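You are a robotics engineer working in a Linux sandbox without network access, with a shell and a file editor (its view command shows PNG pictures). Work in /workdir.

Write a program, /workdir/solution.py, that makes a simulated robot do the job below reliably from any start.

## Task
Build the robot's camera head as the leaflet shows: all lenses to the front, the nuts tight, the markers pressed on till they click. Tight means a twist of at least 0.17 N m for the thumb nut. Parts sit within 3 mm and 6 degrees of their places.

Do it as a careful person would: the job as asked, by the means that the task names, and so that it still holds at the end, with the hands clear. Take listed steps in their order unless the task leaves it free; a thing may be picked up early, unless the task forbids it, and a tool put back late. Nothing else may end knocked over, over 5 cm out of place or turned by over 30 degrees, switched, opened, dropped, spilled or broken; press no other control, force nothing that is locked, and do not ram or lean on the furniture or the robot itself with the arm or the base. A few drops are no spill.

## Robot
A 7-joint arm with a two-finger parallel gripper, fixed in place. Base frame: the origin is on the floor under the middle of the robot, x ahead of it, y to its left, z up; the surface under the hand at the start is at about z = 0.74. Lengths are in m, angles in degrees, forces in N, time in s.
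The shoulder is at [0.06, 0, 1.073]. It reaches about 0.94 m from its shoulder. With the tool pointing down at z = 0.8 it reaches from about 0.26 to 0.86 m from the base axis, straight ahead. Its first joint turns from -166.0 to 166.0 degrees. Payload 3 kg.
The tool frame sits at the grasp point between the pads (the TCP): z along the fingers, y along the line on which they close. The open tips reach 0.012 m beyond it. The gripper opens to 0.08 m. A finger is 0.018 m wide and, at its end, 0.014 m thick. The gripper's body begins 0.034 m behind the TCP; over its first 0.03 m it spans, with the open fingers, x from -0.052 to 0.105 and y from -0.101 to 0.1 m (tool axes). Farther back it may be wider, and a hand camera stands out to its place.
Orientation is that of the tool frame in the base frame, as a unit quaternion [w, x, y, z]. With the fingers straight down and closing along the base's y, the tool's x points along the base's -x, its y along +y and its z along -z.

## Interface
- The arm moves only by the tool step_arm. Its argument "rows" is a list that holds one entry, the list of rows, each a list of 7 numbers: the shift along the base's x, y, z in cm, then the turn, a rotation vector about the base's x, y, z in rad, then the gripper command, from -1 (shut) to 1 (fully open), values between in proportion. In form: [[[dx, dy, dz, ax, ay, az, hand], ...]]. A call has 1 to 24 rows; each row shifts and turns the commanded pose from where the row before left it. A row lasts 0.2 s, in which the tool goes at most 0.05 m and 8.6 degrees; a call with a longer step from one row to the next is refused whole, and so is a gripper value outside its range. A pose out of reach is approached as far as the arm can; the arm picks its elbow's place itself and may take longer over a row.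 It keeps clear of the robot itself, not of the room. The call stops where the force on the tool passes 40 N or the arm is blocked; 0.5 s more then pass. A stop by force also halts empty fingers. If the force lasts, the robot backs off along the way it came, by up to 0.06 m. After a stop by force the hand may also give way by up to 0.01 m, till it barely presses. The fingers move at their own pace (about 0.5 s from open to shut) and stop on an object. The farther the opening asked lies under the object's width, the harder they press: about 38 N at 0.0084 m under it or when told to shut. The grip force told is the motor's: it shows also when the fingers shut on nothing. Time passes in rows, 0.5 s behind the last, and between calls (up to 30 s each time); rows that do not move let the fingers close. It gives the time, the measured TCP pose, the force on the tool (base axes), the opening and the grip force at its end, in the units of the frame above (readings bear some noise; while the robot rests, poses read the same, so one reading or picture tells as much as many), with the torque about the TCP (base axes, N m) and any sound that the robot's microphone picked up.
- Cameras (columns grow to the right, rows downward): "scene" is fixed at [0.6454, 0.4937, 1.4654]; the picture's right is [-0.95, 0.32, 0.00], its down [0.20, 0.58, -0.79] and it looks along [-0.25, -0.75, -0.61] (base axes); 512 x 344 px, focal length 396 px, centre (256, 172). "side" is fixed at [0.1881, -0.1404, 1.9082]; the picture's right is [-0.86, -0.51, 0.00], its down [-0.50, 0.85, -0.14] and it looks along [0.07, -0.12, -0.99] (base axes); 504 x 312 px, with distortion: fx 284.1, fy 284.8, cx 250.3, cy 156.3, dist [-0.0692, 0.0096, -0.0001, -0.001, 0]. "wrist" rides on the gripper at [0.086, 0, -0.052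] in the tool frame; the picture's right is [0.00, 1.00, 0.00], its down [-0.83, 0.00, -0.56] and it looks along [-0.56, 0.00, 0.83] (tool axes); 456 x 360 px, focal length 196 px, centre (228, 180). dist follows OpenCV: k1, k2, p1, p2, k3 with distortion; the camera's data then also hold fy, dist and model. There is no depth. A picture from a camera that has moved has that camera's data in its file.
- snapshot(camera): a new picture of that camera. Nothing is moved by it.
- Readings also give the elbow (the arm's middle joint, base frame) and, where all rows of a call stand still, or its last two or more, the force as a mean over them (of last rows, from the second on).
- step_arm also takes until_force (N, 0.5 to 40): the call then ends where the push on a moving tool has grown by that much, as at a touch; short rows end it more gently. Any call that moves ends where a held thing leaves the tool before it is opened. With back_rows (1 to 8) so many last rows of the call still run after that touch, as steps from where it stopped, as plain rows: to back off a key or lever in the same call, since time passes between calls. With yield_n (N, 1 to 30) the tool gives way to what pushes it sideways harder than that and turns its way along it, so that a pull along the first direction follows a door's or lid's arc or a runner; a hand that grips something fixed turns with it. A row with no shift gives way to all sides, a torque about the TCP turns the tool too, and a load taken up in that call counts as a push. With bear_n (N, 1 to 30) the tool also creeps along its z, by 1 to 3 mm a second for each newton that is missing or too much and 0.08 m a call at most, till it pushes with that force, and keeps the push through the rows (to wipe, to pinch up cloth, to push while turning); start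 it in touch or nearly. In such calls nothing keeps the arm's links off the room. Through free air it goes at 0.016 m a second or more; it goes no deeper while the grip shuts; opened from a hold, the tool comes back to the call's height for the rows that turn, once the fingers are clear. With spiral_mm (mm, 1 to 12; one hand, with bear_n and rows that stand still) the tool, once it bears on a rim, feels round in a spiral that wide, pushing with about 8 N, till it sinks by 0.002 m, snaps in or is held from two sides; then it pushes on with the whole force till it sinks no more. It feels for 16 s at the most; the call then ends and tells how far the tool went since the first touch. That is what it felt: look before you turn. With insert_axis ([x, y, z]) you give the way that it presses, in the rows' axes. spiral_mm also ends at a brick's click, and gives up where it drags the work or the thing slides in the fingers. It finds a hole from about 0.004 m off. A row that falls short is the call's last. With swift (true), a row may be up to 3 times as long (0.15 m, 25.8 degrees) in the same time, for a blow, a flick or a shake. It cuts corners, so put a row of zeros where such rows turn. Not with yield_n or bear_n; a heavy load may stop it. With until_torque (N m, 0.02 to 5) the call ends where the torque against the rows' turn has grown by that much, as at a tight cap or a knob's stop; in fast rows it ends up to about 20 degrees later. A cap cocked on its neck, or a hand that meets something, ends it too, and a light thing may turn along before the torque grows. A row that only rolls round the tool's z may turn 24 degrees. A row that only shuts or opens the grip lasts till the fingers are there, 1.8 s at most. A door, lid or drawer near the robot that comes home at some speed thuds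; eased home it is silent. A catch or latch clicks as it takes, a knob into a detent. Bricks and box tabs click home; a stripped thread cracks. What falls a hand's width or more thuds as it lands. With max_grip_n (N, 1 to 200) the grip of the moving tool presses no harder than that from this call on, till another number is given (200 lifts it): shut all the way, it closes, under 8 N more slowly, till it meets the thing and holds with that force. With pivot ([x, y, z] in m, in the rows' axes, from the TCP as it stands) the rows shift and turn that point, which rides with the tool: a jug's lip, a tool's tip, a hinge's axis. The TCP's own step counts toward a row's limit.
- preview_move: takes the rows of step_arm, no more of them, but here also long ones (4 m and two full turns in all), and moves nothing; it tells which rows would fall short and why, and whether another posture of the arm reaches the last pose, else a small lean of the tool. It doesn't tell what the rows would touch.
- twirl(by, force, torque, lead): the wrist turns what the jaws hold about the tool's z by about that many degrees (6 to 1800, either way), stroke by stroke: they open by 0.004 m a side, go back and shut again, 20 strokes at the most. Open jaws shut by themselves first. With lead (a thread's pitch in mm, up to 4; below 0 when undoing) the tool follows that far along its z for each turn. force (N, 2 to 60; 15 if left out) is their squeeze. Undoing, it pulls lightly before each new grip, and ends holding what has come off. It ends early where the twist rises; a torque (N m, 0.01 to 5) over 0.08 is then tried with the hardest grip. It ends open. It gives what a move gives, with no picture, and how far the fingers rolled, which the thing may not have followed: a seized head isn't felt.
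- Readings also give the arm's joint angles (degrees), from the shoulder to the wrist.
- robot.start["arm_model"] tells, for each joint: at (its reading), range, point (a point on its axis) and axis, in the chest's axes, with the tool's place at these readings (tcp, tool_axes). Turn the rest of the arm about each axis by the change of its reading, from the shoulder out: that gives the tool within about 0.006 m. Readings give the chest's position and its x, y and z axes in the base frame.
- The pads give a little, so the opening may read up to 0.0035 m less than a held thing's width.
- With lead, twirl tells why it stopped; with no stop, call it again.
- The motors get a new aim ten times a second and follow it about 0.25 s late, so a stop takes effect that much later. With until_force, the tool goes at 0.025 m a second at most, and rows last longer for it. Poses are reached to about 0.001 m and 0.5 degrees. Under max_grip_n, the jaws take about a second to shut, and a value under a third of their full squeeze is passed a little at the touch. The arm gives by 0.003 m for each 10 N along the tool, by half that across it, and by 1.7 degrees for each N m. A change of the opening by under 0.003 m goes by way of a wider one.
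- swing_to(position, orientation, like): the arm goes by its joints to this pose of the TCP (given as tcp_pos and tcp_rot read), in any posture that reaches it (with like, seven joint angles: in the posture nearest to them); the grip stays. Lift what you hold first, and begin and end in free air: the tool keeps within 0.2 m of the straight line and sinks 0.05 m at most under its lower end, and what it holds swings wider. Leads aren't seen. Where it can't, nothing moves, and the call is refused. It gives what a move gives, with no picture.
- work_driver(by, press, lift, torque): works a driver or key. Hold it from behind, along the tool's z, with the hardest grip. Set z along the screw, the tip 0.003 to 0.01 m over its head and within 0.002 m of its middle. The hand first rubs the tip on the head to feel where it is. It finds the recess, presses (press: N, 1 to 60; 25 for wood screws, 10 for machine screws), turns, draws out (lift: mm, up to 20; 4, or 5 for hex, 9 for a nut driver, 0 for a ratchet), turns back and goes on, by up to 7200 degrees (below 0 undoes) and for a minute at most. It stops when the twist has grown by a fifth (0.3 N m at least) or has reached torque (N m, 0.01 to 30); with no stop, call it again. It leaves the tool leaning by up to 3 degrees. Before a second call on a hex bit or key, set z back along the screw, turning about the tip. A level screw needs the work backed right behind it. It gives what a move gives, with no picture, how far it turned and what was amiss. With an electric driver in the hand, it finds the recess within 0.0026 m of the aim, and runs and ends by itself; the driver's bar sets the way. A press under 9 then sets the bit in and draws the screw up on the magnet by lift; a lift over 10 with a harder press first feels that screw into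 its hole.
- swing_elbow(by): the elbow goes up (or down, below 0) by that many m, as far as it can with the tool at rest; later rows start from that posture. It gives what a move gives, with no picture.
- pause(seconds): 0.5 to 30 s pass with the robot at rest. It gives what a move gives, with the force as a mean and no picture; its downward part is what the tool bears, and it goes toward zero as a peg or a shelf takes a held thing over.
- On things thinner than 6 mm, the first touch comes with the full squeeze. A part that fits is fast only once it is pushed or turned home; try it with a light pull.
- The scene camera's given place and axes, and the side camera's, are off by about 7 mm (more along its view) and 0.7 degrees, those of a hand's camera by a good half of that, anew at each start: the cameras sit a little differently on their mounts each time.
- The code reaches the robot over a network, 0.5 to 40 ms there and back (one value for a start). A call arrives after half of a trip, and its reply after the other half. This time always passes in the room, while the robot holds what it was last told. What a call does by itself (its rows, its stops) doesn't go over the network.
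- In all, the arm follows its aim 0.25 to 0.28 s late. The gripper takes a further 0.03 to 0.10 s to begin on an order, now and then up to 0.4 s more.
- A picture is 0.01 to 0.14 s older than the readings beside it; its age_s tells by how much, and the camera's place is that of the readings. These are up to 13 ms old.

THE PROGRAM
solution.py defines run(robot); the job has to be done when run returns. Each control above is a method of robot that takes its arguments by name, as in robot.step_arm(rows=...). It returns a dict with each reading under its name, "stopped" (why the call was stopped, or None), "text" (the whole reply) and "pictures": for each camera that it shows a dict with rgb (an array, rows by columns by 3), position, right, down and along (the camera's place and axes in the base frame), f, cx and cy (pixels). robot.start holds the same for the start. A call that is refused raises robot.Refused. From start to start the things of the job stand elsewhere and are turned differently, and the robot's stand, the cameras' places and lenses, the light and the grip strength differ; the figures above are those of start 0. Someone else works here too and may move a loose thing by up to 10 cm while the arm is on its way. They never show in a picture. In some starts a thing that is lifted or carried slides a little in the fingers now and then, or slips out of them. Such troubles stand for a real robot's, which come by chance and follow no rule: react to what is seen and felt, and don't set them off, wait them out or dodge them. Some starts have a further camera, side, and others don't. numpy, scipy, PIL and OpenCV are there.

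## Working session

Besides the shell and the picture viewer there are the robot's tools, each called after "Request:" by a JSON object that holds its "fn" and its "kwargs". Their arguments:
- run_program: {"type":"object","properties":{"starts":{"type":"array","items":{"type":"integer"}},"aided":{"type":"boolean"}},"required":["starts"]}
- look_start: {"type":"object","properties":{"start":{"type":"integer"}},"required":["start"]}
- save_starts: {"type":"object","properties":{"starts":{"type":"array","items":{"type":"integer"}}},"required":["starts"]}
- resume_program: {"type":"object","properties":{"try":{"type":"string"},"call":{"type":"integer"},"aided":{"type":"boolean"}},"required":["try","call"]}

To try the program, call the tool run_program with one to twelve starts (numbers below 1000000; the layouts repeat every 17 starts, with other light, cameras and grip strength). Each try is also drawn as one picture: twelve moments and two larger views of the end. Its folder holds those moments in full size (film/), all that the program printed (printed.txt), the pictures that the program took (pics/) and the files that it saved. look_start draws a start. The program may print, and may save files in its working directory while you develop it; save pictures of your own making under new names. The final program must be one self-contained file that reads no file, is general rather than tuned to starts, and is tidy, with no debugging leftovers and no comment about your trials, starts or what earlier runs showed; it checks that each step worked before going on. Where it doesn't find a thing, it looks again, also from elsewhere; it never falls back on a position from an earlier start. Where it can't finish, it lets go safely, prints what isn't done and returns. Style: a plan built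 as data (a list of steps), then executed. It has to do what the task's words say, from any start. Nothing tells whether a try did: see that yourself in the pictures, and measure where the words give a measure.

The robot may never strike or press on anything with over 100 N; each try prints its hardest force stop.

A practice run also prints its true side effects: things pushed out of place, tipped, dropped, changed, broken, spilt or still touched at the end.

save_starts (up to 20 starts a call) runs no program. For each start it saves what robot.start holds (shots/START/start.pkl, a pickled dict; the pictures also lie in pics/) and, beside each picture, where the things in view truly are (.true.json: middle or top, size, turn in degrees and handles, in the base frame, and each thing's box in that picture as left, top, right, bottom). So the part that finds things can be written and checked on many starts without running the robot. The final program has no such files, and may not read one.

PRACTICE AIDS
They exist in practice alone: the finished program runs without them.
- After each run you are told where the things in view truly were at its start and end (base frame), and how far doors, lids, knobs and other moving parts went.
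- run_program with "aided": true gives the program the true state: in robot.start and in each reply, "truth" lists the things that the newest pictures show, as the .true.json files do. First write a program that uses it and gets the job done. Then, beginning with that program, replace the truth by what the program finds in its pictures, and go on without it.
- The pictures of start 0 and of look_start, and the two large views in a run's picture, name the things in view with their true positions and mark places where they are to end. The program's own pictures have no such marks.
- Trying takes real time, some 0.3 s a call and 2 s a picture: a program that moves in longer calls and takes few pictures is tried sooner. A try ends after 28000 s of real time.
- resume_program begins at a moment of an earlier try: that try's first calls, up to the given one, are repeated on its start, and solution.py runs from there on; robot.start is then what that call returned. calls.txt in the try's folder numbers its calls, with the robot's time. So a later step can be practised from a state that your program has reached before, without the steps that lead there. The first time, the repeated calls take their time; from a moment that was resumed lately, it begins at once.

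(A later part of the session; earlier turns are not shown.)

```bash
cd /workdir && cat src/c_vision.py src/d_search.py
```

```text
# ---------------------------------------------------------------- pictures

LIGHT_WEIGHT = 0.5


def tones(rgb):
    """Colours as log lightness and two log ratios, in which a colour cast is a mere shift."""
    log = np.log(np.asarray(rgb, np.float32) + np.float32(12))
    r, g, b = log[..., 0], log[..., 1], log[..., 2]
    return np.stack([LIGHT_WEIGHT * (r + g + b) / 3, r - g, b - g], axis=-1)


TONES = tones(list(COLOURS.values()))


# Paints that are told apart only by their shading form one family: (paints, dimmest, brightest, glare).
FAMILIES = {
    "table": (["table"], 0.55, 1.35, 35), "light": (["metal", "white", "ball"], 0.53, 1.2, 40),
    "dark": (["dark", "foot"], 0.2, 1.2, 0), "teal": (["teal"], 0.4, 1.2, 45), "blue": (["blue"], 0.3, 1.2, 60),
    "orange": (["orange"], 0.55, 1.2, 50), "red": (["red", "bore"], 0.45, 1.8, 25),
    "gold": (["yellow", "brass"], 0.35, 1.8, 50), "green": (["green"], 0.5, 1.2, 12),
}
FAMILY = np.array([max((k for k, family in enumerate(FAMILIES.values()) if name in family[0]), default=-1)
                   for name in COLOURS])
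GRADES = 48


def family_chart():
    """For each colour of a coarse cube, how likely it is to belong to each family."""
    values = 255 * ((np.arange(GRADES) + 0.5) / GRADES) ** 2
    cube = tones(np.stack(np.meshgrid(values, values, values, indexing="ij"), -1).reshape(-1, 3))
    distances = []
    for paints, dimmest, brightest, glare in FAMILIES.values():
        samples = [np.minimum(shade * np.array(COLOURS[paint]) + shine, 255) for paint in paints
                   for shade in np.geomspace(dimmest, brightest, 16) for shine in np.linspace(0, glare, 4)]
        distances.append(cKDTree(tones(samples)).query(cube)[0])
    likelihood = (1 + (np.array(distances).T / 0.09) ** 2) ** -3.0
    return (255 * likelihood / likelihood.sum(1, keepdims=True)).astype(np.uint8).reshape(GRADES, GRADES, GRADES, -1)


FAMILY_CHART = family_chart()


class View:
    """One picture and the camera that took it."""

    def __init__(self, picture, blockers=()):
        self.raw = np.asarray(picture["rgb"], np.float32)
        axes = np.array([picture["right"], picture["down"], picture["along"]]).T
        self.told = frame(picture["position"], Rotation.from_matrix(axes).as_matrix())
        self.focal = np.array([picture["f"], picture.get("fy", picture["f"])], float)
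        self.centre = np.array([picture["cx"], picture["cy"]]) - 0.5
        self.size = np.array(self.raw.shape[1::-1])
        if picture.get("dist") is not None:
            matrix = np.array([[self.focal[0], 0, self.centre[0]], [0, self.focal[1], self.centre[1]], [0, 0, 1]])
            self.raw = cv2.undistort(self.raw, matrix, np.array(picture["dist"], float))
        self.pose, self.rgb, self.blockers = self.told, self.raw, list(blockers)

    def balanced(self, gain, correction):
        """Takes out the camera's colour cast and the error of its mount."""
        self.pose = self.told @ correction
        self.rgb = np.minimum(self.raw * gain.astype(np.float32), np.float32(255 * gain.min()))
        return self

    def families(self):
        grade = (GRADES * np.sqrt(np.minimum(cv2.GaussianBlur(self.rgb, (3, 3), 0.5), 254) / 255)).astype(int)
        return FAMILY_CHART[grade[..., 0], grade[..., 1], grade[..., 2]]

    def unblocked(self):
        """The pixels that the hand, or what it holds, does not cover."""
        mask = np.ones(self.raw.shape[:2], np.uint8)
        for model, pose in self.blockers:
            for solid in model.solids:
                cv2.fillConvexPoly(mask, cv2.convexHull(self.project(apply(pose, solid.points)).astype(np.int32)), 0)
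        return cv2.erode(mask, np.ones((9, 9), np.uint8))

    @property
    def eye(self):
        return self.pose[:3, 3]

    def project(self, points):
        local = (points - self.eye) @ self.pose[:3, :3]
        return local[..., :2] / np.maximum(local[..., 2:], 1e-3) * self.focal + self.centre

    def rays(self, pixels):
        flat = (np.asarray(pixels, float) - self.centre) / self.focal
        return unit(np.concatenate([flat, np.ones_like(flat[..., :1])], -1) @ self.pose[:3, :3].T)

    def on_level(self, pixels, z):
        rays = self.rays(pixels)
        return self.eye + rays * ((z - self.eye[2]) / np.minimum(rays[..., 2:], -1e-3))

    def shows(self, pixels, margin=2):
        return ((pixels >= margin) & (pixels <= self.size - 1 - margin)).all(-1)

    def sample(self, image, pixels):
        grid = np.ascontiguousarray(pixels, np.float32)
        return cv2.remap(image, grid, None, cv2.INTER_LINEAR, borderMode=cv2.BORDER_REPLICATE)

    def cast(self, things, pixels):
        """For each pixel the distance to the nearest of the (model, pose) things, its paint and index."""
        rays = self.rays(pixels)
        reach, paint = np.full(len(rays), np.inf), np.full(len(rays), PAINT["table"])
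        owner = np.full(len(rays), -1)
        for index, (model, pose) in enumerate(things):
            run, solid = model.cast((self.eye - pose[:3, 3]) @ pose[:3, :3], rays @ pose[:3, :3])
            nearer = run < reach
            reach[nearer], paint[nearer], owner[nearer] = run[nearer], model.paints[solid[nearer]], index
        return reach, paint, owner


# ---------------------------------------------------------------- fitting models to edges

Outline = namedtuple("Outline", "points normals weights inside outside")


def visible_outline(view, model, pose, others=(), most=400):
    """The model's edge points at which the picture should change from one paint to another."""
    points, along, outward, lengths, solids = model.outline((view.eye - pose[:3, 3]) @ pose[:3, :3])
    world = apply(pose, points)
    pixels = view.project(world)
    tangent = view.project(apply(pose, points + 1e-4 * along)) - pixels
    normals = unit(tangent[:, ::-1] * [1, -1])
    normals *= np.sign((normals * (view.project(apply(pose, points + 1e-4 * outward)) - pixels)).sum(1))[:, None]
    weights = np.linalg.norm(tangent, axis=1) * lengths / 1e-4
    keep = np.flatnonzero(view.shows(pixels, 3))
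    keep = keep[::max(1, len(keep) // most)]
    things = [(model, pose), *others, *view.blockers]
    sides = pixels[keep] + np.array([-0.25, 0.35, 1.6])[:, None, None] * normals[keep]
    reach, paint, owner = (a.reshape(3, -1) for a in view.cast(things, sides.reshape(-1, 2)))
    distance = np.linalg.norm(world[keep] - view.eye, axis=1)
    inside = model.paints[solids[keep]]
    good = (owner[0] == 0) & (paint[0] == inside) & (paint[1] != inside) & (paint[2] != inside)
    good &= (reach[1] > distance - 1.0 * MM) & ((owner[2] <= 0) | (reach[2] > distance - 3 * MM))
    keep = keep[good]
    return Outline(points[keep], normals[keep], weights[keep], inside[good], paint[1][good])


def find_edges(view, outline, pose, span):
    """Searches across the outline for the expected change of colour: its pixels and its clearness."""
    pixels = view.project(apply(pose, outline.points))
    steps = np.arange(-round(2 * span) - 5, round(2 * span) + 6) / 2
    line = pixels[:, None] + steps[:, None] * outline.normals[:, None]
    beside = outline.normals[:, None, ::-1] * [0.7, -0.7]
    rgb = sum(view.sample(view.rgb, line + k * beside) for k in (-1, 0, 1)) / 3
    tone = tones(rgb)
    expected = TONES[outline.outside] - TONES[outline.inside]
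    size = np.maximum(np.linalg.norm(expected, axis=1), 0.2)[:, None]
    change = tone[:, 8:-2] - tone[:, 2:-8]
    match = (change * unit(expected)[:, None]).sum(2)
    match = np.maximum(match, 0) ** 2 / (np.linalg.norm(change, axis=2) + 1e-6) / size
    best = (np.minimum(match, 1 + 0.2 * match) * np.exp(-0.5 * (steps[5:-5] / (span + 0.5)) ** 2)).argmax(1)
    rows = np.arange(len(best))[:, None]
    window = rgb[rows, best[:, None] + np.arange(11)]
    direction = unit(window[:, 8] - window[:, 2])
    slope = np.maximum(((window[:, 2:] - window[:, :-2]) * direction[:, None]).sum(2), 0) ** 2 + 1e-6
    slope *= np.array([0.1, 0.5, 0.9, 1, 1, 1, 0.9, 0.5, 0.1])
    offset = steps[5 + best] + (slope * (np.arange(9) - 4) / 2).sum(1) / slope.sum(1)
    return pixels + offset[:, None] * outline.normals, np.clip(match[rows[:, 0], best] / 0.4, 0, 1)


def slack(x=0.0, y=0.0, z=0.0, roll=0.0, pitch=0.0, yaw=0.0):
    """How far a pose may be off: mm along and degrees about three axes. Zero holds it."""
    return np.r_[np.array([x, y, z]) * MM, np.radians([roll, pitch, yaw])]


FLAT = slack(x=20, y=20, yaw=20)
Fit = namedtuple("Fit", "pose support length correction")


def fit(model, pose, views, free=FLAT, spans=(6, 3, 1.5, 1), others=(), pivot=None, mount=None, most=400):
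    """Moves the model till its outline lies on the edges in the views.

    It is free in the axes of the pivot. With mount (a slack) the camera's place on the hand is found along with it."""
    pivot = frame(apply(pose, model.middle)) if pivot is None else pivot
    in_pivot = inverse(pivot) @ pose
    scale = np.r_[free, np.zeros(6) if mount is None else mount]
    loose = np.flatnonzero(scale)
    cameras = [view.pose for view in views]

    def place(values):
        full = np.zeros(12)
        full[loose] = values * scale[loose]
        if mount is not None:
            for view, camera in zip(views, cameras):
                view.pose = camera @ twist(full[6:])
        return pivot @ twist(full[:6]) @ in_pivot

    def misses(values):
        now = place(values)
        return np.concatenate([((view.project(apply(now, outline.points)) - found) * outline.normals).sum(1)
                               for view, outline, (found, _) in zip(views, outlines, edges)])

    values = np.zeros(len(loose))
    for span in spans:
        pose = place(values)
        outlines = [visible_outline(view, model, pose, others, most) for view in views]
        seen = [i for i, outline in enumerate(outlines) if len(outline.points)]
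        if sum(len(outline.points) for outline in outlines) < 8:
            return Fit(pose, 0.0, 0.0, None)
        edges = [find_edges(views[i], outline, pose, span) if i in seen else (np.zeros((0, 2)), np.zeros(0))
                 for i, outline in enumerate(outlines)]
        lengths = np.concatenate([outline.weights for outline in outlines])
        clear = np.concatenate([clearness for _, clearness in edges])
        miss = misses(values)
        if len(loose):
            slope = np.array([(misses(values + 1e-3 * e) - miss) / 1e-3 for e in np.eye(len(loose))]).T
            change = np.zeros(len(loose))
            for width in (1.0, 0.6, 0.4, 0.3):
                weight = lengths * clear / (1 + ((miss + slope @ change) / (width * max(span, 1.3))) ** 2) ** 2
                normal = slope.T @ (weight[:, None] * slope) + np.eye(len(loose))
                change = -np.linalg.solve(normal, slope.T @ (weight * miss) + values)
            values = values + change
    agree = lengths * clear * np.exp(-0.5 * (misses(values) / 0.9) ** 2)
    pose = place(values)
    return Fit(pose, agree.sum() / lengths.sum(), lengths.sum(), inverse(views[0].told) @ views[0].pose)


# ---------------------------------------------------------------- searching the table

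LEVELS = tuple((8 * np.arange(7) - 1) * MM)


class Evidence:
    """The colour families that the views agree on, in a grid of cells at some heights over a floor."""

    def __init__(self, views, middle, half, floor, cell, heights):
        self.floor, self.cell, self.heights = floor, cell, tuple(heights)
        steps = np.arange(-half, half, cell)
        grid = np.stack(np.meshgrid(middle[0] + steps, middle[1] + steps), -1)
        self.width, self.places, self.open = len(steps), grid.reshape(-1, 2), True
        self.shares = np.zeros((len(heights), len(FAMILIES), len(self.places)), np.float32)
        for level, height in enumerate(heights):
            points = np.dstack([grid, np.full(grid.shape[:2], floor + height)])
            total, weights = 0, 1e-3
            for view in views:
                pixels, sight = view.project(points), view.eye - points
                steepness = sight[..., 2] ** 2 / (sight ** 2).sum(-1)
                weight = (view.shows(pixels) * view.sample(view.unblocked, pixels) * steepness ** 2).astype(np.float32)
                total, weights = total + weight[..., None] * view.sample(view.families, pixels), weights + weight
            self.shares[level] = (total / weights[..., None] / 255).reshape(-1, len(FAMILIES)).T


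@functools.cache
def template(model, cell, heights):
    """Points in and round a model that look the same from all sides: (family, weight, levels, places) groups."""
    random = np.random.default_rng(0)
    low, high = model.corners.min(0), model.corners.max(0)
    levels = random.choice([k for k, z in enumerate(heights) if z <= high[2] + cell / 2], 2500)
    points = np.c_[random.uniform(low[:2] - 2.5 * cell, high[:2] + 2.5 * cell, (len(levels), 2)), np.array(heights)[levels]]
    votes = np.zeros((len(points), len(FAMILIES) + 1))
    for lean, yaw in [(0, 0)] * 2 + [(25, yaw) for yaw in range(0, 360, 45)]:
        eye = model.middle + 0.6 * (turn("z", yaw) @ turn("y", lean))[:3, 2]
        reach, solid = model.cast(eye, unit(points + random.normal(0, cell / 4, points.shape) - eye))
        votes[np.arange(len(points)), np.where(np.isfinite(reach), FAMILY[model.paints[solid]], 0)] += 0.1
    groups = []
    for family in range(len(FAMILIES)):
        chosen = np.flatnonzero(votes[:, family] > 0.75)
        if len(chosen) >= 5:
            groups.append((family, np.sqrt(len(chosen)), levels[chosen[:60]], points[chosen[:60], :2]))
    return groups


def leaflet_template():
    """The leaflet is told by its lower edge: table before and beside it, paper behind it."""
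    def group(family, xs, ys):
        places = np.array(list(itertools.product(xs, ys))) * MM
        return list(FAMILIES).index(family), np.sqrt(len(places)), np.zeros(len(places), int), places

    along = range(-200, 201, 20)
    return [group("table", along, (-10,)), group("light", along, (10, 22)),
            group("table", (-226,), range(-12, 13, 3)), group("table", (226,), range(-12, 13, 3))]


def search(model, evidence, turns, count):
    """The upright poses at which the model best matches the evidence, as (score, pose), the best first."""
    ring, *body = leaflet_template() if model is LEAFLET.model else template(model, evidence.cell, evidence.heights)
    family, _, levels, places = max(body, key=lambda group: group[1])
    anchor = np.linalg.norm(places - places.mean(0), axis=1).argmin()
    cells = np.flatnonzero((evidence.shares[levels[anchor], family] > 0.2) & evidence.open)
    if model.radius > 20 * evidence.cell:
        cells = cells[(cells + cells // evidence.width) % 2 == 0]
    scores = np.zeros((len(turns), len(cells)))

    def agreement(group, yaw):
        shifts = np.round((group[3] - places[anchor]) @ turn("z", yaw)[:2, :2].T / evidence.cell).astype(int)
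        offsets = (group[2] * len(FAMILIES) + group[0]) * len(evidence.places) + shifts @ [1, evidence.width]
        return evidence.shares.take(offsets[:, None] + cells, mode="clip").mean(0)

    for row, yaw in enumerate(turns):
        inside = sum(group[1] * np.log(0.1 + 0.9 * agreement(group, yaw)) for group in body) / sum(g[1] for g in body)
        around = agreement(ring, yaw)
        scores[row] = np.exp(inside) * (around if model.radius > 0.09 else around + 0.7 * agreement((1, *ring[1:]), yaw))
    found = []
    while len(found) < count and scores.size and scores.max() > 0.1:
        row, column = np.unravel_index(scores.argmax(), scores.shape)
        spot = evidence.places[cells[column]]
        pose = frame([*spot, evidence.floor]) @ turn("z", turns[row]) @ frame([*-places[anchor], 0])
        found.append((scores[row, column], pose))
        scores[:, np.linalg.norm(evidence.places[cells] - spot, axis=1) < min(model.radius, 40 * MM)] = 0
    return found


def nearest_views(views, model, pose, count):
    """The views that show most of the model."""
    points = apply(pose, model.edges[::max(1, len(model.edges) // 40), :3])

    def worth(view):
        pixels = view.project(points)
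        seen = view.shows(pixels) * view.sample(view.unblocked, pixels[None])[0]
        return seen.mean() ** 2 / np.linalg.norm(view.eye - points.mean(0)) ** 2

    ranked = sorted(((worth(view), k) for k, view in enumerate(views)), reverse=True)
    return [views[k] for value, k in ranked[:count] if value > 0.15 * ranked[0][0]]


# Shade and glare make one family pass for another.
MISTAKEN = np.eye(len(FAMILIES))
for seen, meant, share in (("dark", "light", 0.4), ("light", "dark", 0.4), ("table", "green", 0.6), ("dark", "red", 0.5)):
    MISTAKEN[list(FAMILIES).index(seen), list(FAMILIES).index(meant)] = share


def likeness(model, pose, views, others=()):
    """How well the pixels that the model would cover show its colours."""
    agree, count = 0.0, 1e-9
    for view in views:
        corners = view.project(apply(pose, model.corners))
        low, high = np.maximum(corners.min(0), 0).astype(int), np.minimum(corners.max(0) + 1, view.size).astype(int)
        if (high <= low).any():
            continue
        stride = max(1, int(np.sqrt(np.prod(high - low) / 2500)))
        pixels = np.stack(np.meshgrid(*(np.arange(a, b, stride) for a, b in zip(low, high))), -1).reshape(-1, 2)
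        pixels = pixels[view.unblocked[pixels[:, 1], pixels[:, 0]] > 0]
        _, paint, owner = view.cast([(model, pose), *others], pixels)
        own = (owner == 0) & (FAMILY[paint] >= 0)
        pixels, paint = pixels[own], paint[own]
        shares = view.families[pixels[:, 1], pixels[:, 0]] / 255
        shares = shares @ MISTAKEN
        own = shares[np.arange(len(paint)), FAMILY[paint]]
        agree, count = agree + stride ** 2 * own.sum(), count + stride ** 2 * len(own)
    return agree / count
```

```bash
cd /workdir && cat src/e_arm.py src/g_eyes.py
```

```text
# ---------------------------------------------------------------- the arm

DOWN = np.diag([-1.0, 1.0, -1.0, 1.0])
SHOULDER = np.array([0.06, 0.0, 1.073])
MAST = np.array([-0.165, 0.175])
UPPER_ARM, FOREARM, ELBOW_OFFSET, WRIST_OFFSET, HAND_LENGTH = 316.0, 384.0, 82.5, 88.0, 207.0
JOINTS = [("z", at()), ("y", at()), ("z", at(ELBOW_OFFSET, 0, UPPER_ARM)), ("y", at(-ELBOW_OFFSET, 0, FOREARM)),
          ("z", at()), ("y", at(-WRIST_OFFSET)), ("z", at(z=HAND_LENGTH))]
LOWEST, HIGHEST = np.array([[-155, -92, -155, 34, -60, -8, -198], [155, 92, 155, 171, 60, 165, 108]])
MIDRANGE = (LOWEST + HIGHEST) / 2
WRIST_SWINGS = np.array([0] + [s * a for a in (3, 6, 10, 15, 20, 26, 33, 41, 50, 60) for s in (-1, 1)])
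FULL_OPENING = 80.0
EYE = np.array([86.0, 0.0, -52.0])


def azimuth(point):
    return np.degrees(np.arctan2(point[1] - SHOULDER[1], point[0] - SHOULDER[0]))


def radius(point):
    return np.hypot(*(point[:2] - SHOULDER[:2]))


def polar(r, degrees, z):
    return np.r_[SHOULDER[:2] + r * turn("z", degrees)[:2, 0], z]


def tool_pose(position, yaw, lean=0.0):
    """Fingers down; the camera looks along the yaw, and a lean tips the fingers that way."""
    return shifted(turn("z", yaw) @ DOWN @ turn("y", -lean), position)


def reached(joints):
    """The pose of the tool at these joint angles."""
    pose = frame(SHOULDER)
    for (axis, link), angle in zip(JOINTS, joints):
        pose = pose @ turn(axis, angle) @ link
    return pose


def postures(pose):
    """Joint angles that reach the pose, one row for each of several ways that the wrist may point, and their costs."""
    flange = pose[:3, 3] - HAND_LENGTH * MM * pose[:3, 2] - SHOULDER
    sideways = np.array([-flange[1], flange[0], 0])
    across = sideways @ pose[:3, :3]
    j7 = np.arctan2(across[0], across[1]) + np.radians(WRIST_SWINGS)
    hand = pose[:3, :3] @ spins("z", -j7)
    wrist = flange + WRIST_OFFSET * MM * hand[:, :, 0]
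    upper, fore = np.hypot(UPPER_ARM, ELBOW_OFFSET) * MM, np.hypot(FOREARM, ELBOW_OFFSET) * MM
    stretch = ((wrist ** 2).sum(1) - upper ** 2 - fore ** 2) / (2 * upper * fore)
    j4 = np.arccos(stretch.clip(-1, 1)) + np.arctan2(ELBOW_OFFSET, UPPER_ARM) + np.arctan2(ELBOW_OFFSET, FOREARM)
    under = MM * (ELBOW_OFFSET * (np.cos(j4) - 1) - UPPER_ARM * np.sin(j4))
    along = MM * (ELBOW_OFFSET * np.sin(j4) + UPPER_ARM * np.cos(j4) + FOREARM)
    x, y, z = (wrist[:, None] @ hand)[:, 0].T
    j5 = np.arcsin((-y / under).clip(-1, 1))
    j6 = np.arctan2(under * np.cos(j5), along) - np.arctan2(x, z)
    arm = hand @ spins("y", -j6) @ spins("z", -j5) @ spins("y", -j4)
    side = np.where(arm[:, 2, 0] < 0, 1, -1)
    j1 = np.arctan2(side * arm[:, 1, 2], side * arm[:, 0, 2])
    j2, j3 = side * np.arccos(arm[:, 2, 2].clip(-1, 1)), np.arctan2(side * arm[:, 2, 1], -side * arm[:, 2, 0])
    joints = wrap(np.degrees([j1, j2, j3, j4, j5, j6, j7]).T - MIDRANGE) + MIDRANGE
    good = (arm[:, :, 1] @ sideways > 0) & (stretch < 1) & ((LOWEST < joints) & (joints < HIGHEST)).all(1)

    if good.any():
        elbow = arm @ (MM * np.array([ELBOW_OFFSET, 0, UPPER_ARM]))
        bulge = wrist + 75 * MM * hand[:, :, 1]
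        bones = np.array([0 * elbow, elbow, bulge, flange + 0 * elbow, pose[:3, 3] - SHOULDER + 0 * elbow])[..., :2]
        spine = SHOULDER[:2] + bones[:-1] + np.multiply.outer(np.arange(6) / 5, bones[1:] - bones[:-1])
        good &= ((spine - MAST) ** 2).sum(-1).min((0, 1)) > 0.11 ** 2
    cost = (joints[:, 4] / 25) ** 2 + (arm[:, 2, 1] / 0.35) ** 2 + (joints[:, 2] / 45) ** 2
    return joints, np.where(good, cost, np.inf)


def posture(pose):
    """The easiest joint angles that reach the pose with room to spare, and how strained they are: or None and infinity."""
    joints, costs = postures(pose)
    best = costs.argmin()
    return joints[best] if costs[best] < np.inf else None, costs[best]


def blend(a, b, share):
    """The pose on the straight way from a to b."""
    rotation = Rotation.from_rotvec(share * rotation_between(a, b)).as_matrix() @ a[:3, :3]
    return frame(a[:3, 3] + share * (b[:3, 3] - a[:3, 3]), rotation)


def straight(a, b, step=30 * MM):
    count = max(np.linalg.norm(b[:3, 3] - a[:3, 3]) / step, np.linalg.norm(rotation_between(a, b)) / 0.1, 1)
    count = int(np.ceil(count))
    return [blend(a, b, (k + 1) / count) for k in range(count)]


def apart(a, b):
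    """The distance in mm and the angle in degrees between two poses."""
    return np.linalg.norm(a[:3, 3] - b[:3, 3]) / MM, np.degrees(np.linalg.norm(rotation_between(a, b)))


class Arm:
    """Moves the tool and keeps its latest readings."""

    def __init__(self, robot):
        self.robot, self.reply = robot, robot.start
        self.aim, self.opening, self.sounds = self.pose, FULL_OPENING, []

    @property
    def pose(self):
        return frame(self.reply["tcp_pos"], Rotation.from_quat(np.roll(self.reply["tcp_rot"], -1)).as_matrix())

    @property
    def joints(self):
        return np.array(self.reply["joint angles"], float)

    @property
    def width(self):
        return self.reply["gripper_width"] / MM

    @property
    def empty(self):
        return self.opening == 0 and self.width < 3

    def call(self, control, **arguments):
        """Runs one of the robot's controls, after which the arm aims at where it stands."""
        self.reply = getattr(self.robot, control)(**arguments)
        self.aim = self.pose
        self.sounds += re.findall(r"\w+", str(self.reply.get("heard", "")))
        if self.empty:
            raise Mishap("the fingers have shut on nothing")
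        return self.reply

    def follow(self, poses, **options):
        """Goes through the poses, one a row. Tells whether it got through without a stop."""
        hand = float(np.clip(2 * self.opening / FULL_OPENING - 1, -1, 1))
        for first in range(0, len(poses), 24):
            part = poses[first:first + 24]
            rows = [[*(100 * (b[:3, 3] - a[:3, 3])).tolist(), *rotation_between(a, b).tolist(), hand]
                    for a, b in itertools.pairwise([self.aim, *part])]
            if self.call("step_arm", rows=[rows], **options)["stopped"]:
                return False
            self.aim = part[-1]
        return True

    def move(self, pose, step=30 * MM, **options):
        """Goes straight to the pose from where the readings say that the tool is."""
        self.aim = self.pose
        return self.follow(straight(self.aim, pose, step), **options)

    def bear(self, force, **options):
        """Presses straight down with this force."""
        self.follow([self.aim] * 8, bear_n=force, insert_axis=[0, 0, -1], **options)
        self.aim = self.pose

    def swing(self, joints):
        """Goes to this posture by the joints. Tells whether the robot found a way."""
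        pose = reached(joints)
        orientation = np.roll(Rotation.from_matrix(pose[:3, :3]).as_quat(), 1)
        try:
            self.call("swing_to", position=pose[:3, 3].tolist(), orientation=orientation.tolist(), like=joints.tolist())
        except self.robot.Refused:
            return False
        if self.reply["stopped"]:
            raise Mishap("the arm was stopped in a swing")
        return True

    def grip(self, opening, **options):
        self.opening = opening
        self.follow([self.aim], **options)


# ---------------------------------------------------------------- keeping track of the things

Sighting = namedtuple("Sighting", "quality kind pose evidence")
SURE, GOOD, CLEAR_LEAD = 0.3, 0.5, 15.0
ASKEW = slack(20, 20, 3, 6, 6, 20)


@functools.cache
def rest_models(kind):
    return [kind.model] + [Model(moved(kind.model.solids, rest), 1.0) for rest in rests(kind)[1:]]


def table_places(view, height):
    """The spots of the table's top that the view shows."""
    tone = cv2.GaussianBlur(tones(view.raw), (0, 0), 1.5)
    places = view.on_level(np.stack(np.meshgrid(*map(np.arange, view.size)), -1), height)[..., :2]
    near = np.linalg.norm(places - SHOULDER[:2], axis=-1) < 1.1
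    greenness = -tone[..., 1] - tone[..., 2]
    colour = np.median(tone[near & (greenness > np.percentile(greenness[near], 70))], axis=0)
    mask = near & (np.linalg.norm((tone - colour) * [0.2, 1, 1], axis=-1) < 0.09)
    mask = cv2.morphologyEx(mask.astype(np.uint8), cv2.MORPH_OPEN, np.ones((5, 5)))
    _, labels, stats, _ = cv2.connectedComponentsWithStats(mask)
    areas = stats[1:, cv2.CC_STAT_AREA]
    return places[np.isin(labels, 1 + np.flatnonzero(areas > 0.04 * areas.max()))].astype(np.float32)


def within(kind, a, b, millimetres, degrees):
    """Whether two poses of a thing differ by less than so much."""
    middle = frame(kind.body)
    return bool(np.all(np.less(apart(kind.turned_like(a, b) @ middle, b @ middle), (millimetres, degrees))))


class Bench:
    """What the robot knows of the table and the things on it."""

    def __init__(self, arm):
        self.arm, self.things, self.shunned, self.table = arm, [], [], 0.74
        self.gain, self.correction = np.ones(3), np.eye(4)
        self.outline = np.zeros((0, 2), np.float32)

    def all(self, kind):
        return [thing for thing in self.things if thing.kind is kind]

    def present(self, *without):
        """The things whose places are known."""
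        return [thing for thing in self.things if not thing.lost and thing not in without]

    # ---- the table

    def learn_table(self, views):
        hull = cv2.convexHull(np.vstack([self.outline] + [table_places(view, self.table) for view in views]))
        self.outline = cv2.approxPolyDP(hull, 0.01, True)[:, 0]

    def inside_table(self, points):
        """How far the points are from the table's edge, below zero beyond it."""
        sides = ConvexHull(self.outline).equations
        return -(points[..., :2] @ sides[:, :2].T + sides[:, 2]).max(-1)

    def walls(self):
        """Points up the table's edges, but for the one at the robot: a wall may stand there."""
        corners = cv2.boxPoints(cv2.minAreaRect(self.outline))
        edges = sorted((np.linspace(a, b, 40) for a, b in zip(corners, np.roll(corners, 1, axis=0))),
                       key=lambda edge: radius(edge.mean(0)))
        return np.array([(x, y, self.table + z) for x, y in np.vstack(edges[1:]) for z in np.arange(0, 0.6, 0.05)])

    def room(self, *without):
        standing = [thing for thing in self.present(*without) if thing.host is not self.arm]
        return Room([apply(thing.pose, thing.kind.skin) for thing in standing] + [self.walls()], self.table, self.shunned)

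    def tallest(self):
        """The height under which all but the leaflet stays, whether its place is known or not."""
        return max([self.table + STUD_TOP * MM] + [apply(thing.pose, thing.kind.model.corners)[:, 2].max() for thing in self.present()
                                                   if thing.kind is not LEAFLET and thing.host is not self.arm])

    def free_spots(self, thing):
        """Some places in easy reach where there is room for the thing and the hand, the best first."""
        spots = np.array([polar(r, bearing, self.table) for r in np.arange(0.4, 0.7, 0.03) for bearing in range(-110, 111, 3)])
        clear = np.minimum(cKDTree(self.room(thing).points[:, :2]).query(spots[:, :2])[0], 1.5 * self.inside_table(spots))
        clear -= thing.kind.model.radius
        worth = np.minimum(clear, 0.1) - 0.04 * np.linalg.norm(spots - thing.middle, axis=1)
        worth -= 0.15 * np.abs([radius(spot) - 0.52 for spot in spots])
        chosen = []
        for index in np.argsort(-worth):
            if clear[index] > 0.02 and all(np.linalg.norm(spots[index] - other) > 0.07 for other in chosen):
                chosen.append(spots[index])
        return chosen[:8]

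    # ---- the hand's camera

    def look(self):
        picture = self.arm.robot.snapshot(camera="wrist")["pictures"]["wrist"]
        hand = (hand_in_view(round(self.arm.width)), self.arm.pose)
        return View(picture, [hand]).balanced(self.gain, self.correction)

    def learn_colours(self, views):
        """Takes the table's known colour as the measure of the camera's cast."""
        pixels = np.vstack([view.raw[:220:4, ::4].reshape(-1, 3) for view in views])
        greenness = -tones(pixels)[:, 1:].sum(1)
        self.gain = np.array(COLOURS["table"]) / np.median(pixels[greenness > np.percentile(greenness, 60)], axis=0)

    def balanced(self, views):
        return [view.balanced(self.gain, self.correction) for view in views]

    def calibrate(self, base, near, far, height=None):
        """Learns from views of the base how the camera sits on the hand. Tells whether that worked."""
        def solve(pose, views, spans):
            free = slack(20, 20, 10 * (height is None), yaw=10)
            return fit(BASE.model, pose, self.balanced(views), free, spans, mount=slack(4, 4, 4, 0.6, 0.6, 0.6))

        start = base.pose if height is None else on_floor(BASE, base.pose, height)
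        best = max((solve(start @ alike, near, (10, 7, 5, 3, 2, 1.5, 1)) for alike in BASE.lookalikes),
                   key=lambda result: result.support)
        if best.support < 0.65:
            return False
        self.correction = best.correction
        far = [view for view in self.balanced(far) if fit(BASE.model, best.pose, [view], slack(), (2,)).support > 0.4]
        best = solve(best.pose, near + far, (3, 2, 1.5, 1, 1))
        self.correction, self.table = best.correction, best.pose[2, 3]
        base.put(best.pose)
        return True

    # ---- weighing a guess. The thing, where given, is the known one that the guess stands for.

    def others(self, pose, thing):
        """The kinds and poses of all else. Where the thing bears others, they have moved along with it."""
        whole = thing.root if thing and thing.kind.big else None
        return [(other.kind, pose @ inverse(thing.pose) @ other.pose if other.root is whole else other.pose)
                for other in self.present(thing)]

    def match(self, kind, pose, views, thing=None, free=FLAT, spans=(6, 3, 1.5, 1), pivot=None, most=400):
        """Fits a thing to the views from a guess. Tells how good the match is and how much speaks for it."""
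        middle = apply(pose, kind.model.middle)
        sights = [(view.eye, middle + 0.08 * unit(middle - view.eye)) for view in views]
        others = [(other.model, place) for other, place in self.others(pose, thing) if any(
            distance_to_line(apply(place, other.model.middle), *sight) < kind.model.radius + other.model.radius for sight in sights)]
        if kind.round and pivot is None:
            free = free * np.r_[1, 1, 1, np.abs(pose[:3, 2]) < 0.95]
        result = fit(kind.model, pose, views, free, spans, others, pivot, most=most)
        quality = result.support * likeness(kind.model, result.pose, views, others) * min(1, result.length / 30)
        return Sighting(quality, kind, kind.turned_like(result.pose, pose), result.length * (result.support - 0.45))

    def taken(self, kind, pose, thing=None):
        """Whether the place is off the table, or filled by something that is known."""
        points = apply(pose, kind.skin[::max(1, len(kind.skin) // 200)])
        for other, place in self.others(pose, thing):
            local, corners = apply(inverse(place), points), other.model.corners
            filled = ((local > corners.min(0) - MM) & (local < corners.max(0) + MM)).all(1)
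            if filled.any() and other.ledge and not (kind.big and thing is None):
                filled = other.model.contains(local, MM)
            if filled.mean() > 0.25:
                return True
        return self.inside_table(points.mean(0)) < 0

    def grounded(self, kind, pose):
        """The pose, raised or lowered till a small part stands on the table or on the big thing that lies there."""
        if kind.big:
            return pose
        over = apply(pose, kind.body) * [1, 1, 0] + 2 * UP
        rays = unit(np.array([(x, y, -250) for x in (-1, 1) for y in (-1, 1)]))
        runs = [thing.kind.model.cast(apply(inverse(thing.pose), over), rays @ thing.pose[:3, :3])[0]
                for thing in self.present() if thing.kind.ledge]
        return on_floor(kind, pose, max([self.table] + [2 - np.sort(run)[2] for run in runs]))

    def ways(self, thing, views, free):
        """How well each of the ways in which the thing might lie there fits the views, the best first."""
        kind, found = thing.kind, []
        poses = [thing.pose @ alike for alike in kind.lookalikes]
        if thing.tumbled and not kind.big:
            spot = spot_under(kind, thing.pose)
            poses += [self.grounded(kind, spot @ turn("z", yaw) @ rest) for rest in rests(kind) for yaw in range(0, 360, 90)]
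        for sighting in sorted((self.match(kind, pose, views, thing, free) for pose in poses), key=lambda way: -way.evidence):
            if not any(within(kind, sighting.pose, better.pose, 8, 25) for better in found):
                found.append(sighting)
        return found

    # ---- searching

    def evidence(self, views, middle, half, floor):
        """The evidence over a level, open to a search but for what is off the table or behind the leaflet."""
        evidence = Evidence(views, middle, half, floor, 4 * MM, LEVELS)
        evidence.open = self.inside_table(evidence.places) > 0
        for leaflet in self.all(LEAFLET):
            local = (evidence.places - leaflet.pose[:2, 3]) @ leaflet.pose[:2, :2]
            evidence.open &= (np.abs(local[:, 0]) > 0.21) | (local[:, 1] < 0)
        return evidence

    def floors(self, views, middle, half, ledges):
        """The evidence over the table round a point, and over such ledges there."""
        near = [thing for thing in self.present() if thing.kind in ledges
                and np.linalg.norm((thing.middle - middle)[:2]) < half + thing.kind.model.radius]
        return [self.evidence(views, middle, half, self.table)] + [
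            self.evidence(views, thing.middle, thing.kind.model.radius + 0.02, thing.pose[2, 3] + thing.kind.ledge * MM)
            for thing in near]

    def sightings(self, kind, floors, views, thing=None, tumbled=False):
        """The free places at which the views may show such a thing, the likeliest first."""
        found, highest = [], np.inf if tumbled or kind.big else self.table + (TRAY_TOP + 1) * MM
        for number, evidence in itertools.product(range(len(rests(kind)) if tumbled else 1), floors):
            rest, model = rests(kind)[number], rest_models(kind)[number]
            step = 3 if kind is LEAFLET else 6 if model.radius > 0.05 else 15
            turns = range(0, kind.period if abs(rest[2, 2]) > 0.5 else 360, step)
            poses = (self.grounded(kind, spot @ rest) for _, spot in search(model, evidence, turns, 24))
            poses = (pose for pose in poses if pose[2, 3] < highest and not self.taken(kind, pose, thing))
            for pose in itertools.islice(poses, 3 if kind.big or number else 9):
                near = nearest_views(views, kind.model, pose, 4)
                matches = [self.match(kind, pose @ alike, near, thing, spans=(5, 3, 1.5), most=120)
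                           for alike in kind.lookalikes[:1 if number else None] if near]
                found += sorted(matches, key=lambda sighting: sighting.evidence)[-1:]
        return sorted((sighting for sighting in found if not self.taken(kind, sighting.pose, thing)),
                      key=lambda sighting: -sighting.quality)

    def find(self, thing, views, middle, half):
        """The places round a point at which the views may show this thing, the likeliest first."""
        if thing.kind.big:
            heights = {thing.pose[2, 3]} | ({self.table, self.table + RAILS * MM} if thing.kind is TOP_PLATE else set())
            floors = [self.evidence(views, middle, half + thing.kind.model.radius, height) for height in heights]
        else:
            floors = self.floors(views, middle, half, (TRAY, STAND, BASE, TOP_PLATE) if thing.tumbled else (TRAY,))
        return self.sightings(thing.kind, floors, views, thing, thing.tumbled)

    def take_stock(self, wanted, views, least=SURE, tumbled=False):
        """Adds the wanted things that are still missing, the big ones first. Returns the kinds that it can't find."""
        def missing():
            return list(Counter(wanted) - Counter(thing.kind for thing in self.things))

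        def admit(kinds, floors):
            found = [sighting for kind in kinds for sighting in self.sightings(kind, floors, views, tumbled=tumbled)]
            for quality, kind, pose, _ in sorted(found, key=lambda sighting: -sighting.quality):
                if quality > least and kind in missing() and not self.taken(kind, pose):
                    self.things.append(Thing(kind, pose, tumbled and not kind.big))

        if LEAFLET in missing():
            admit([LEAFLET], [Evidence(views, SHOULDER, 1.1, self.table, 6 * MM, [0])])
        low, high = self.outline.min(0), self.outline.max(0)
        table = self.evidence(views, (low + high) / 2, (high - low).max() / 2 + 0.05, self.table)
        admit([kind for kind in missing() if kind.big and kind is not LEAFLET], [table])
        trays = [self.evidence(views, tray.middle, 0.13, self.table + TRAY_TOP * MM) for tray in self.all(TRAY)]
        admit([kind for kind in missing() if not kind.big], [table, *trays])
        return missing()

    def follow(self, thing, view):
        """Finds the thing anew in the view. Tells whether it was still about in its place."""
        kind, before = thing.kind, thing.pose
        best = self.match(kind, before, [view], thing, spans=(8, 4, 2, 1.5, 1))
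        if best.quality < GOOD:
            best = max([best, *self.find(thing, [view], thing.middle, 0.14)], key=lambda sighting: sighting.quality)
        if best.quality < SURE:
            thing.lost = True
            raise Mishap(f"the {kind.name} is not where it was")
        thing.shift(kind.turned_like(best.pose, before))
        stayed = within(kind, thing.pose, before, 4, 6)
        thing.examined &= stayed
        return stayed

    def notice(self, view, thing):
        """Follows a loose part that has come to lie next to the thing. Tells whether there is one."""
        loose = [other for other in self.things if other.host is None and not other.kind.big and other is not thing
                 and np.linalg.norm(other.middle - thing.middle) < 0.22]
        floors = self.floors([view], thing.middle, 0.1, ())
        for kind in dict.fromkeys(other.kind for other in loose):
            for quality, _, pose, evidence in self.sightings(kind, floors, [view])[:1]:
                gone = [other for other in loose if other.kind is kind and self.match(kind, other.pose, [view], other).quality < SURE]
                if quality > GOOD and evidence > CLEAR_LEAD and gone:
                    other = min(gone, key=lambda other: apart(other.pose, pose)[0])
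                    other.put(pose)
                    other.examined = other.lost = False
                    return True
        return False
```

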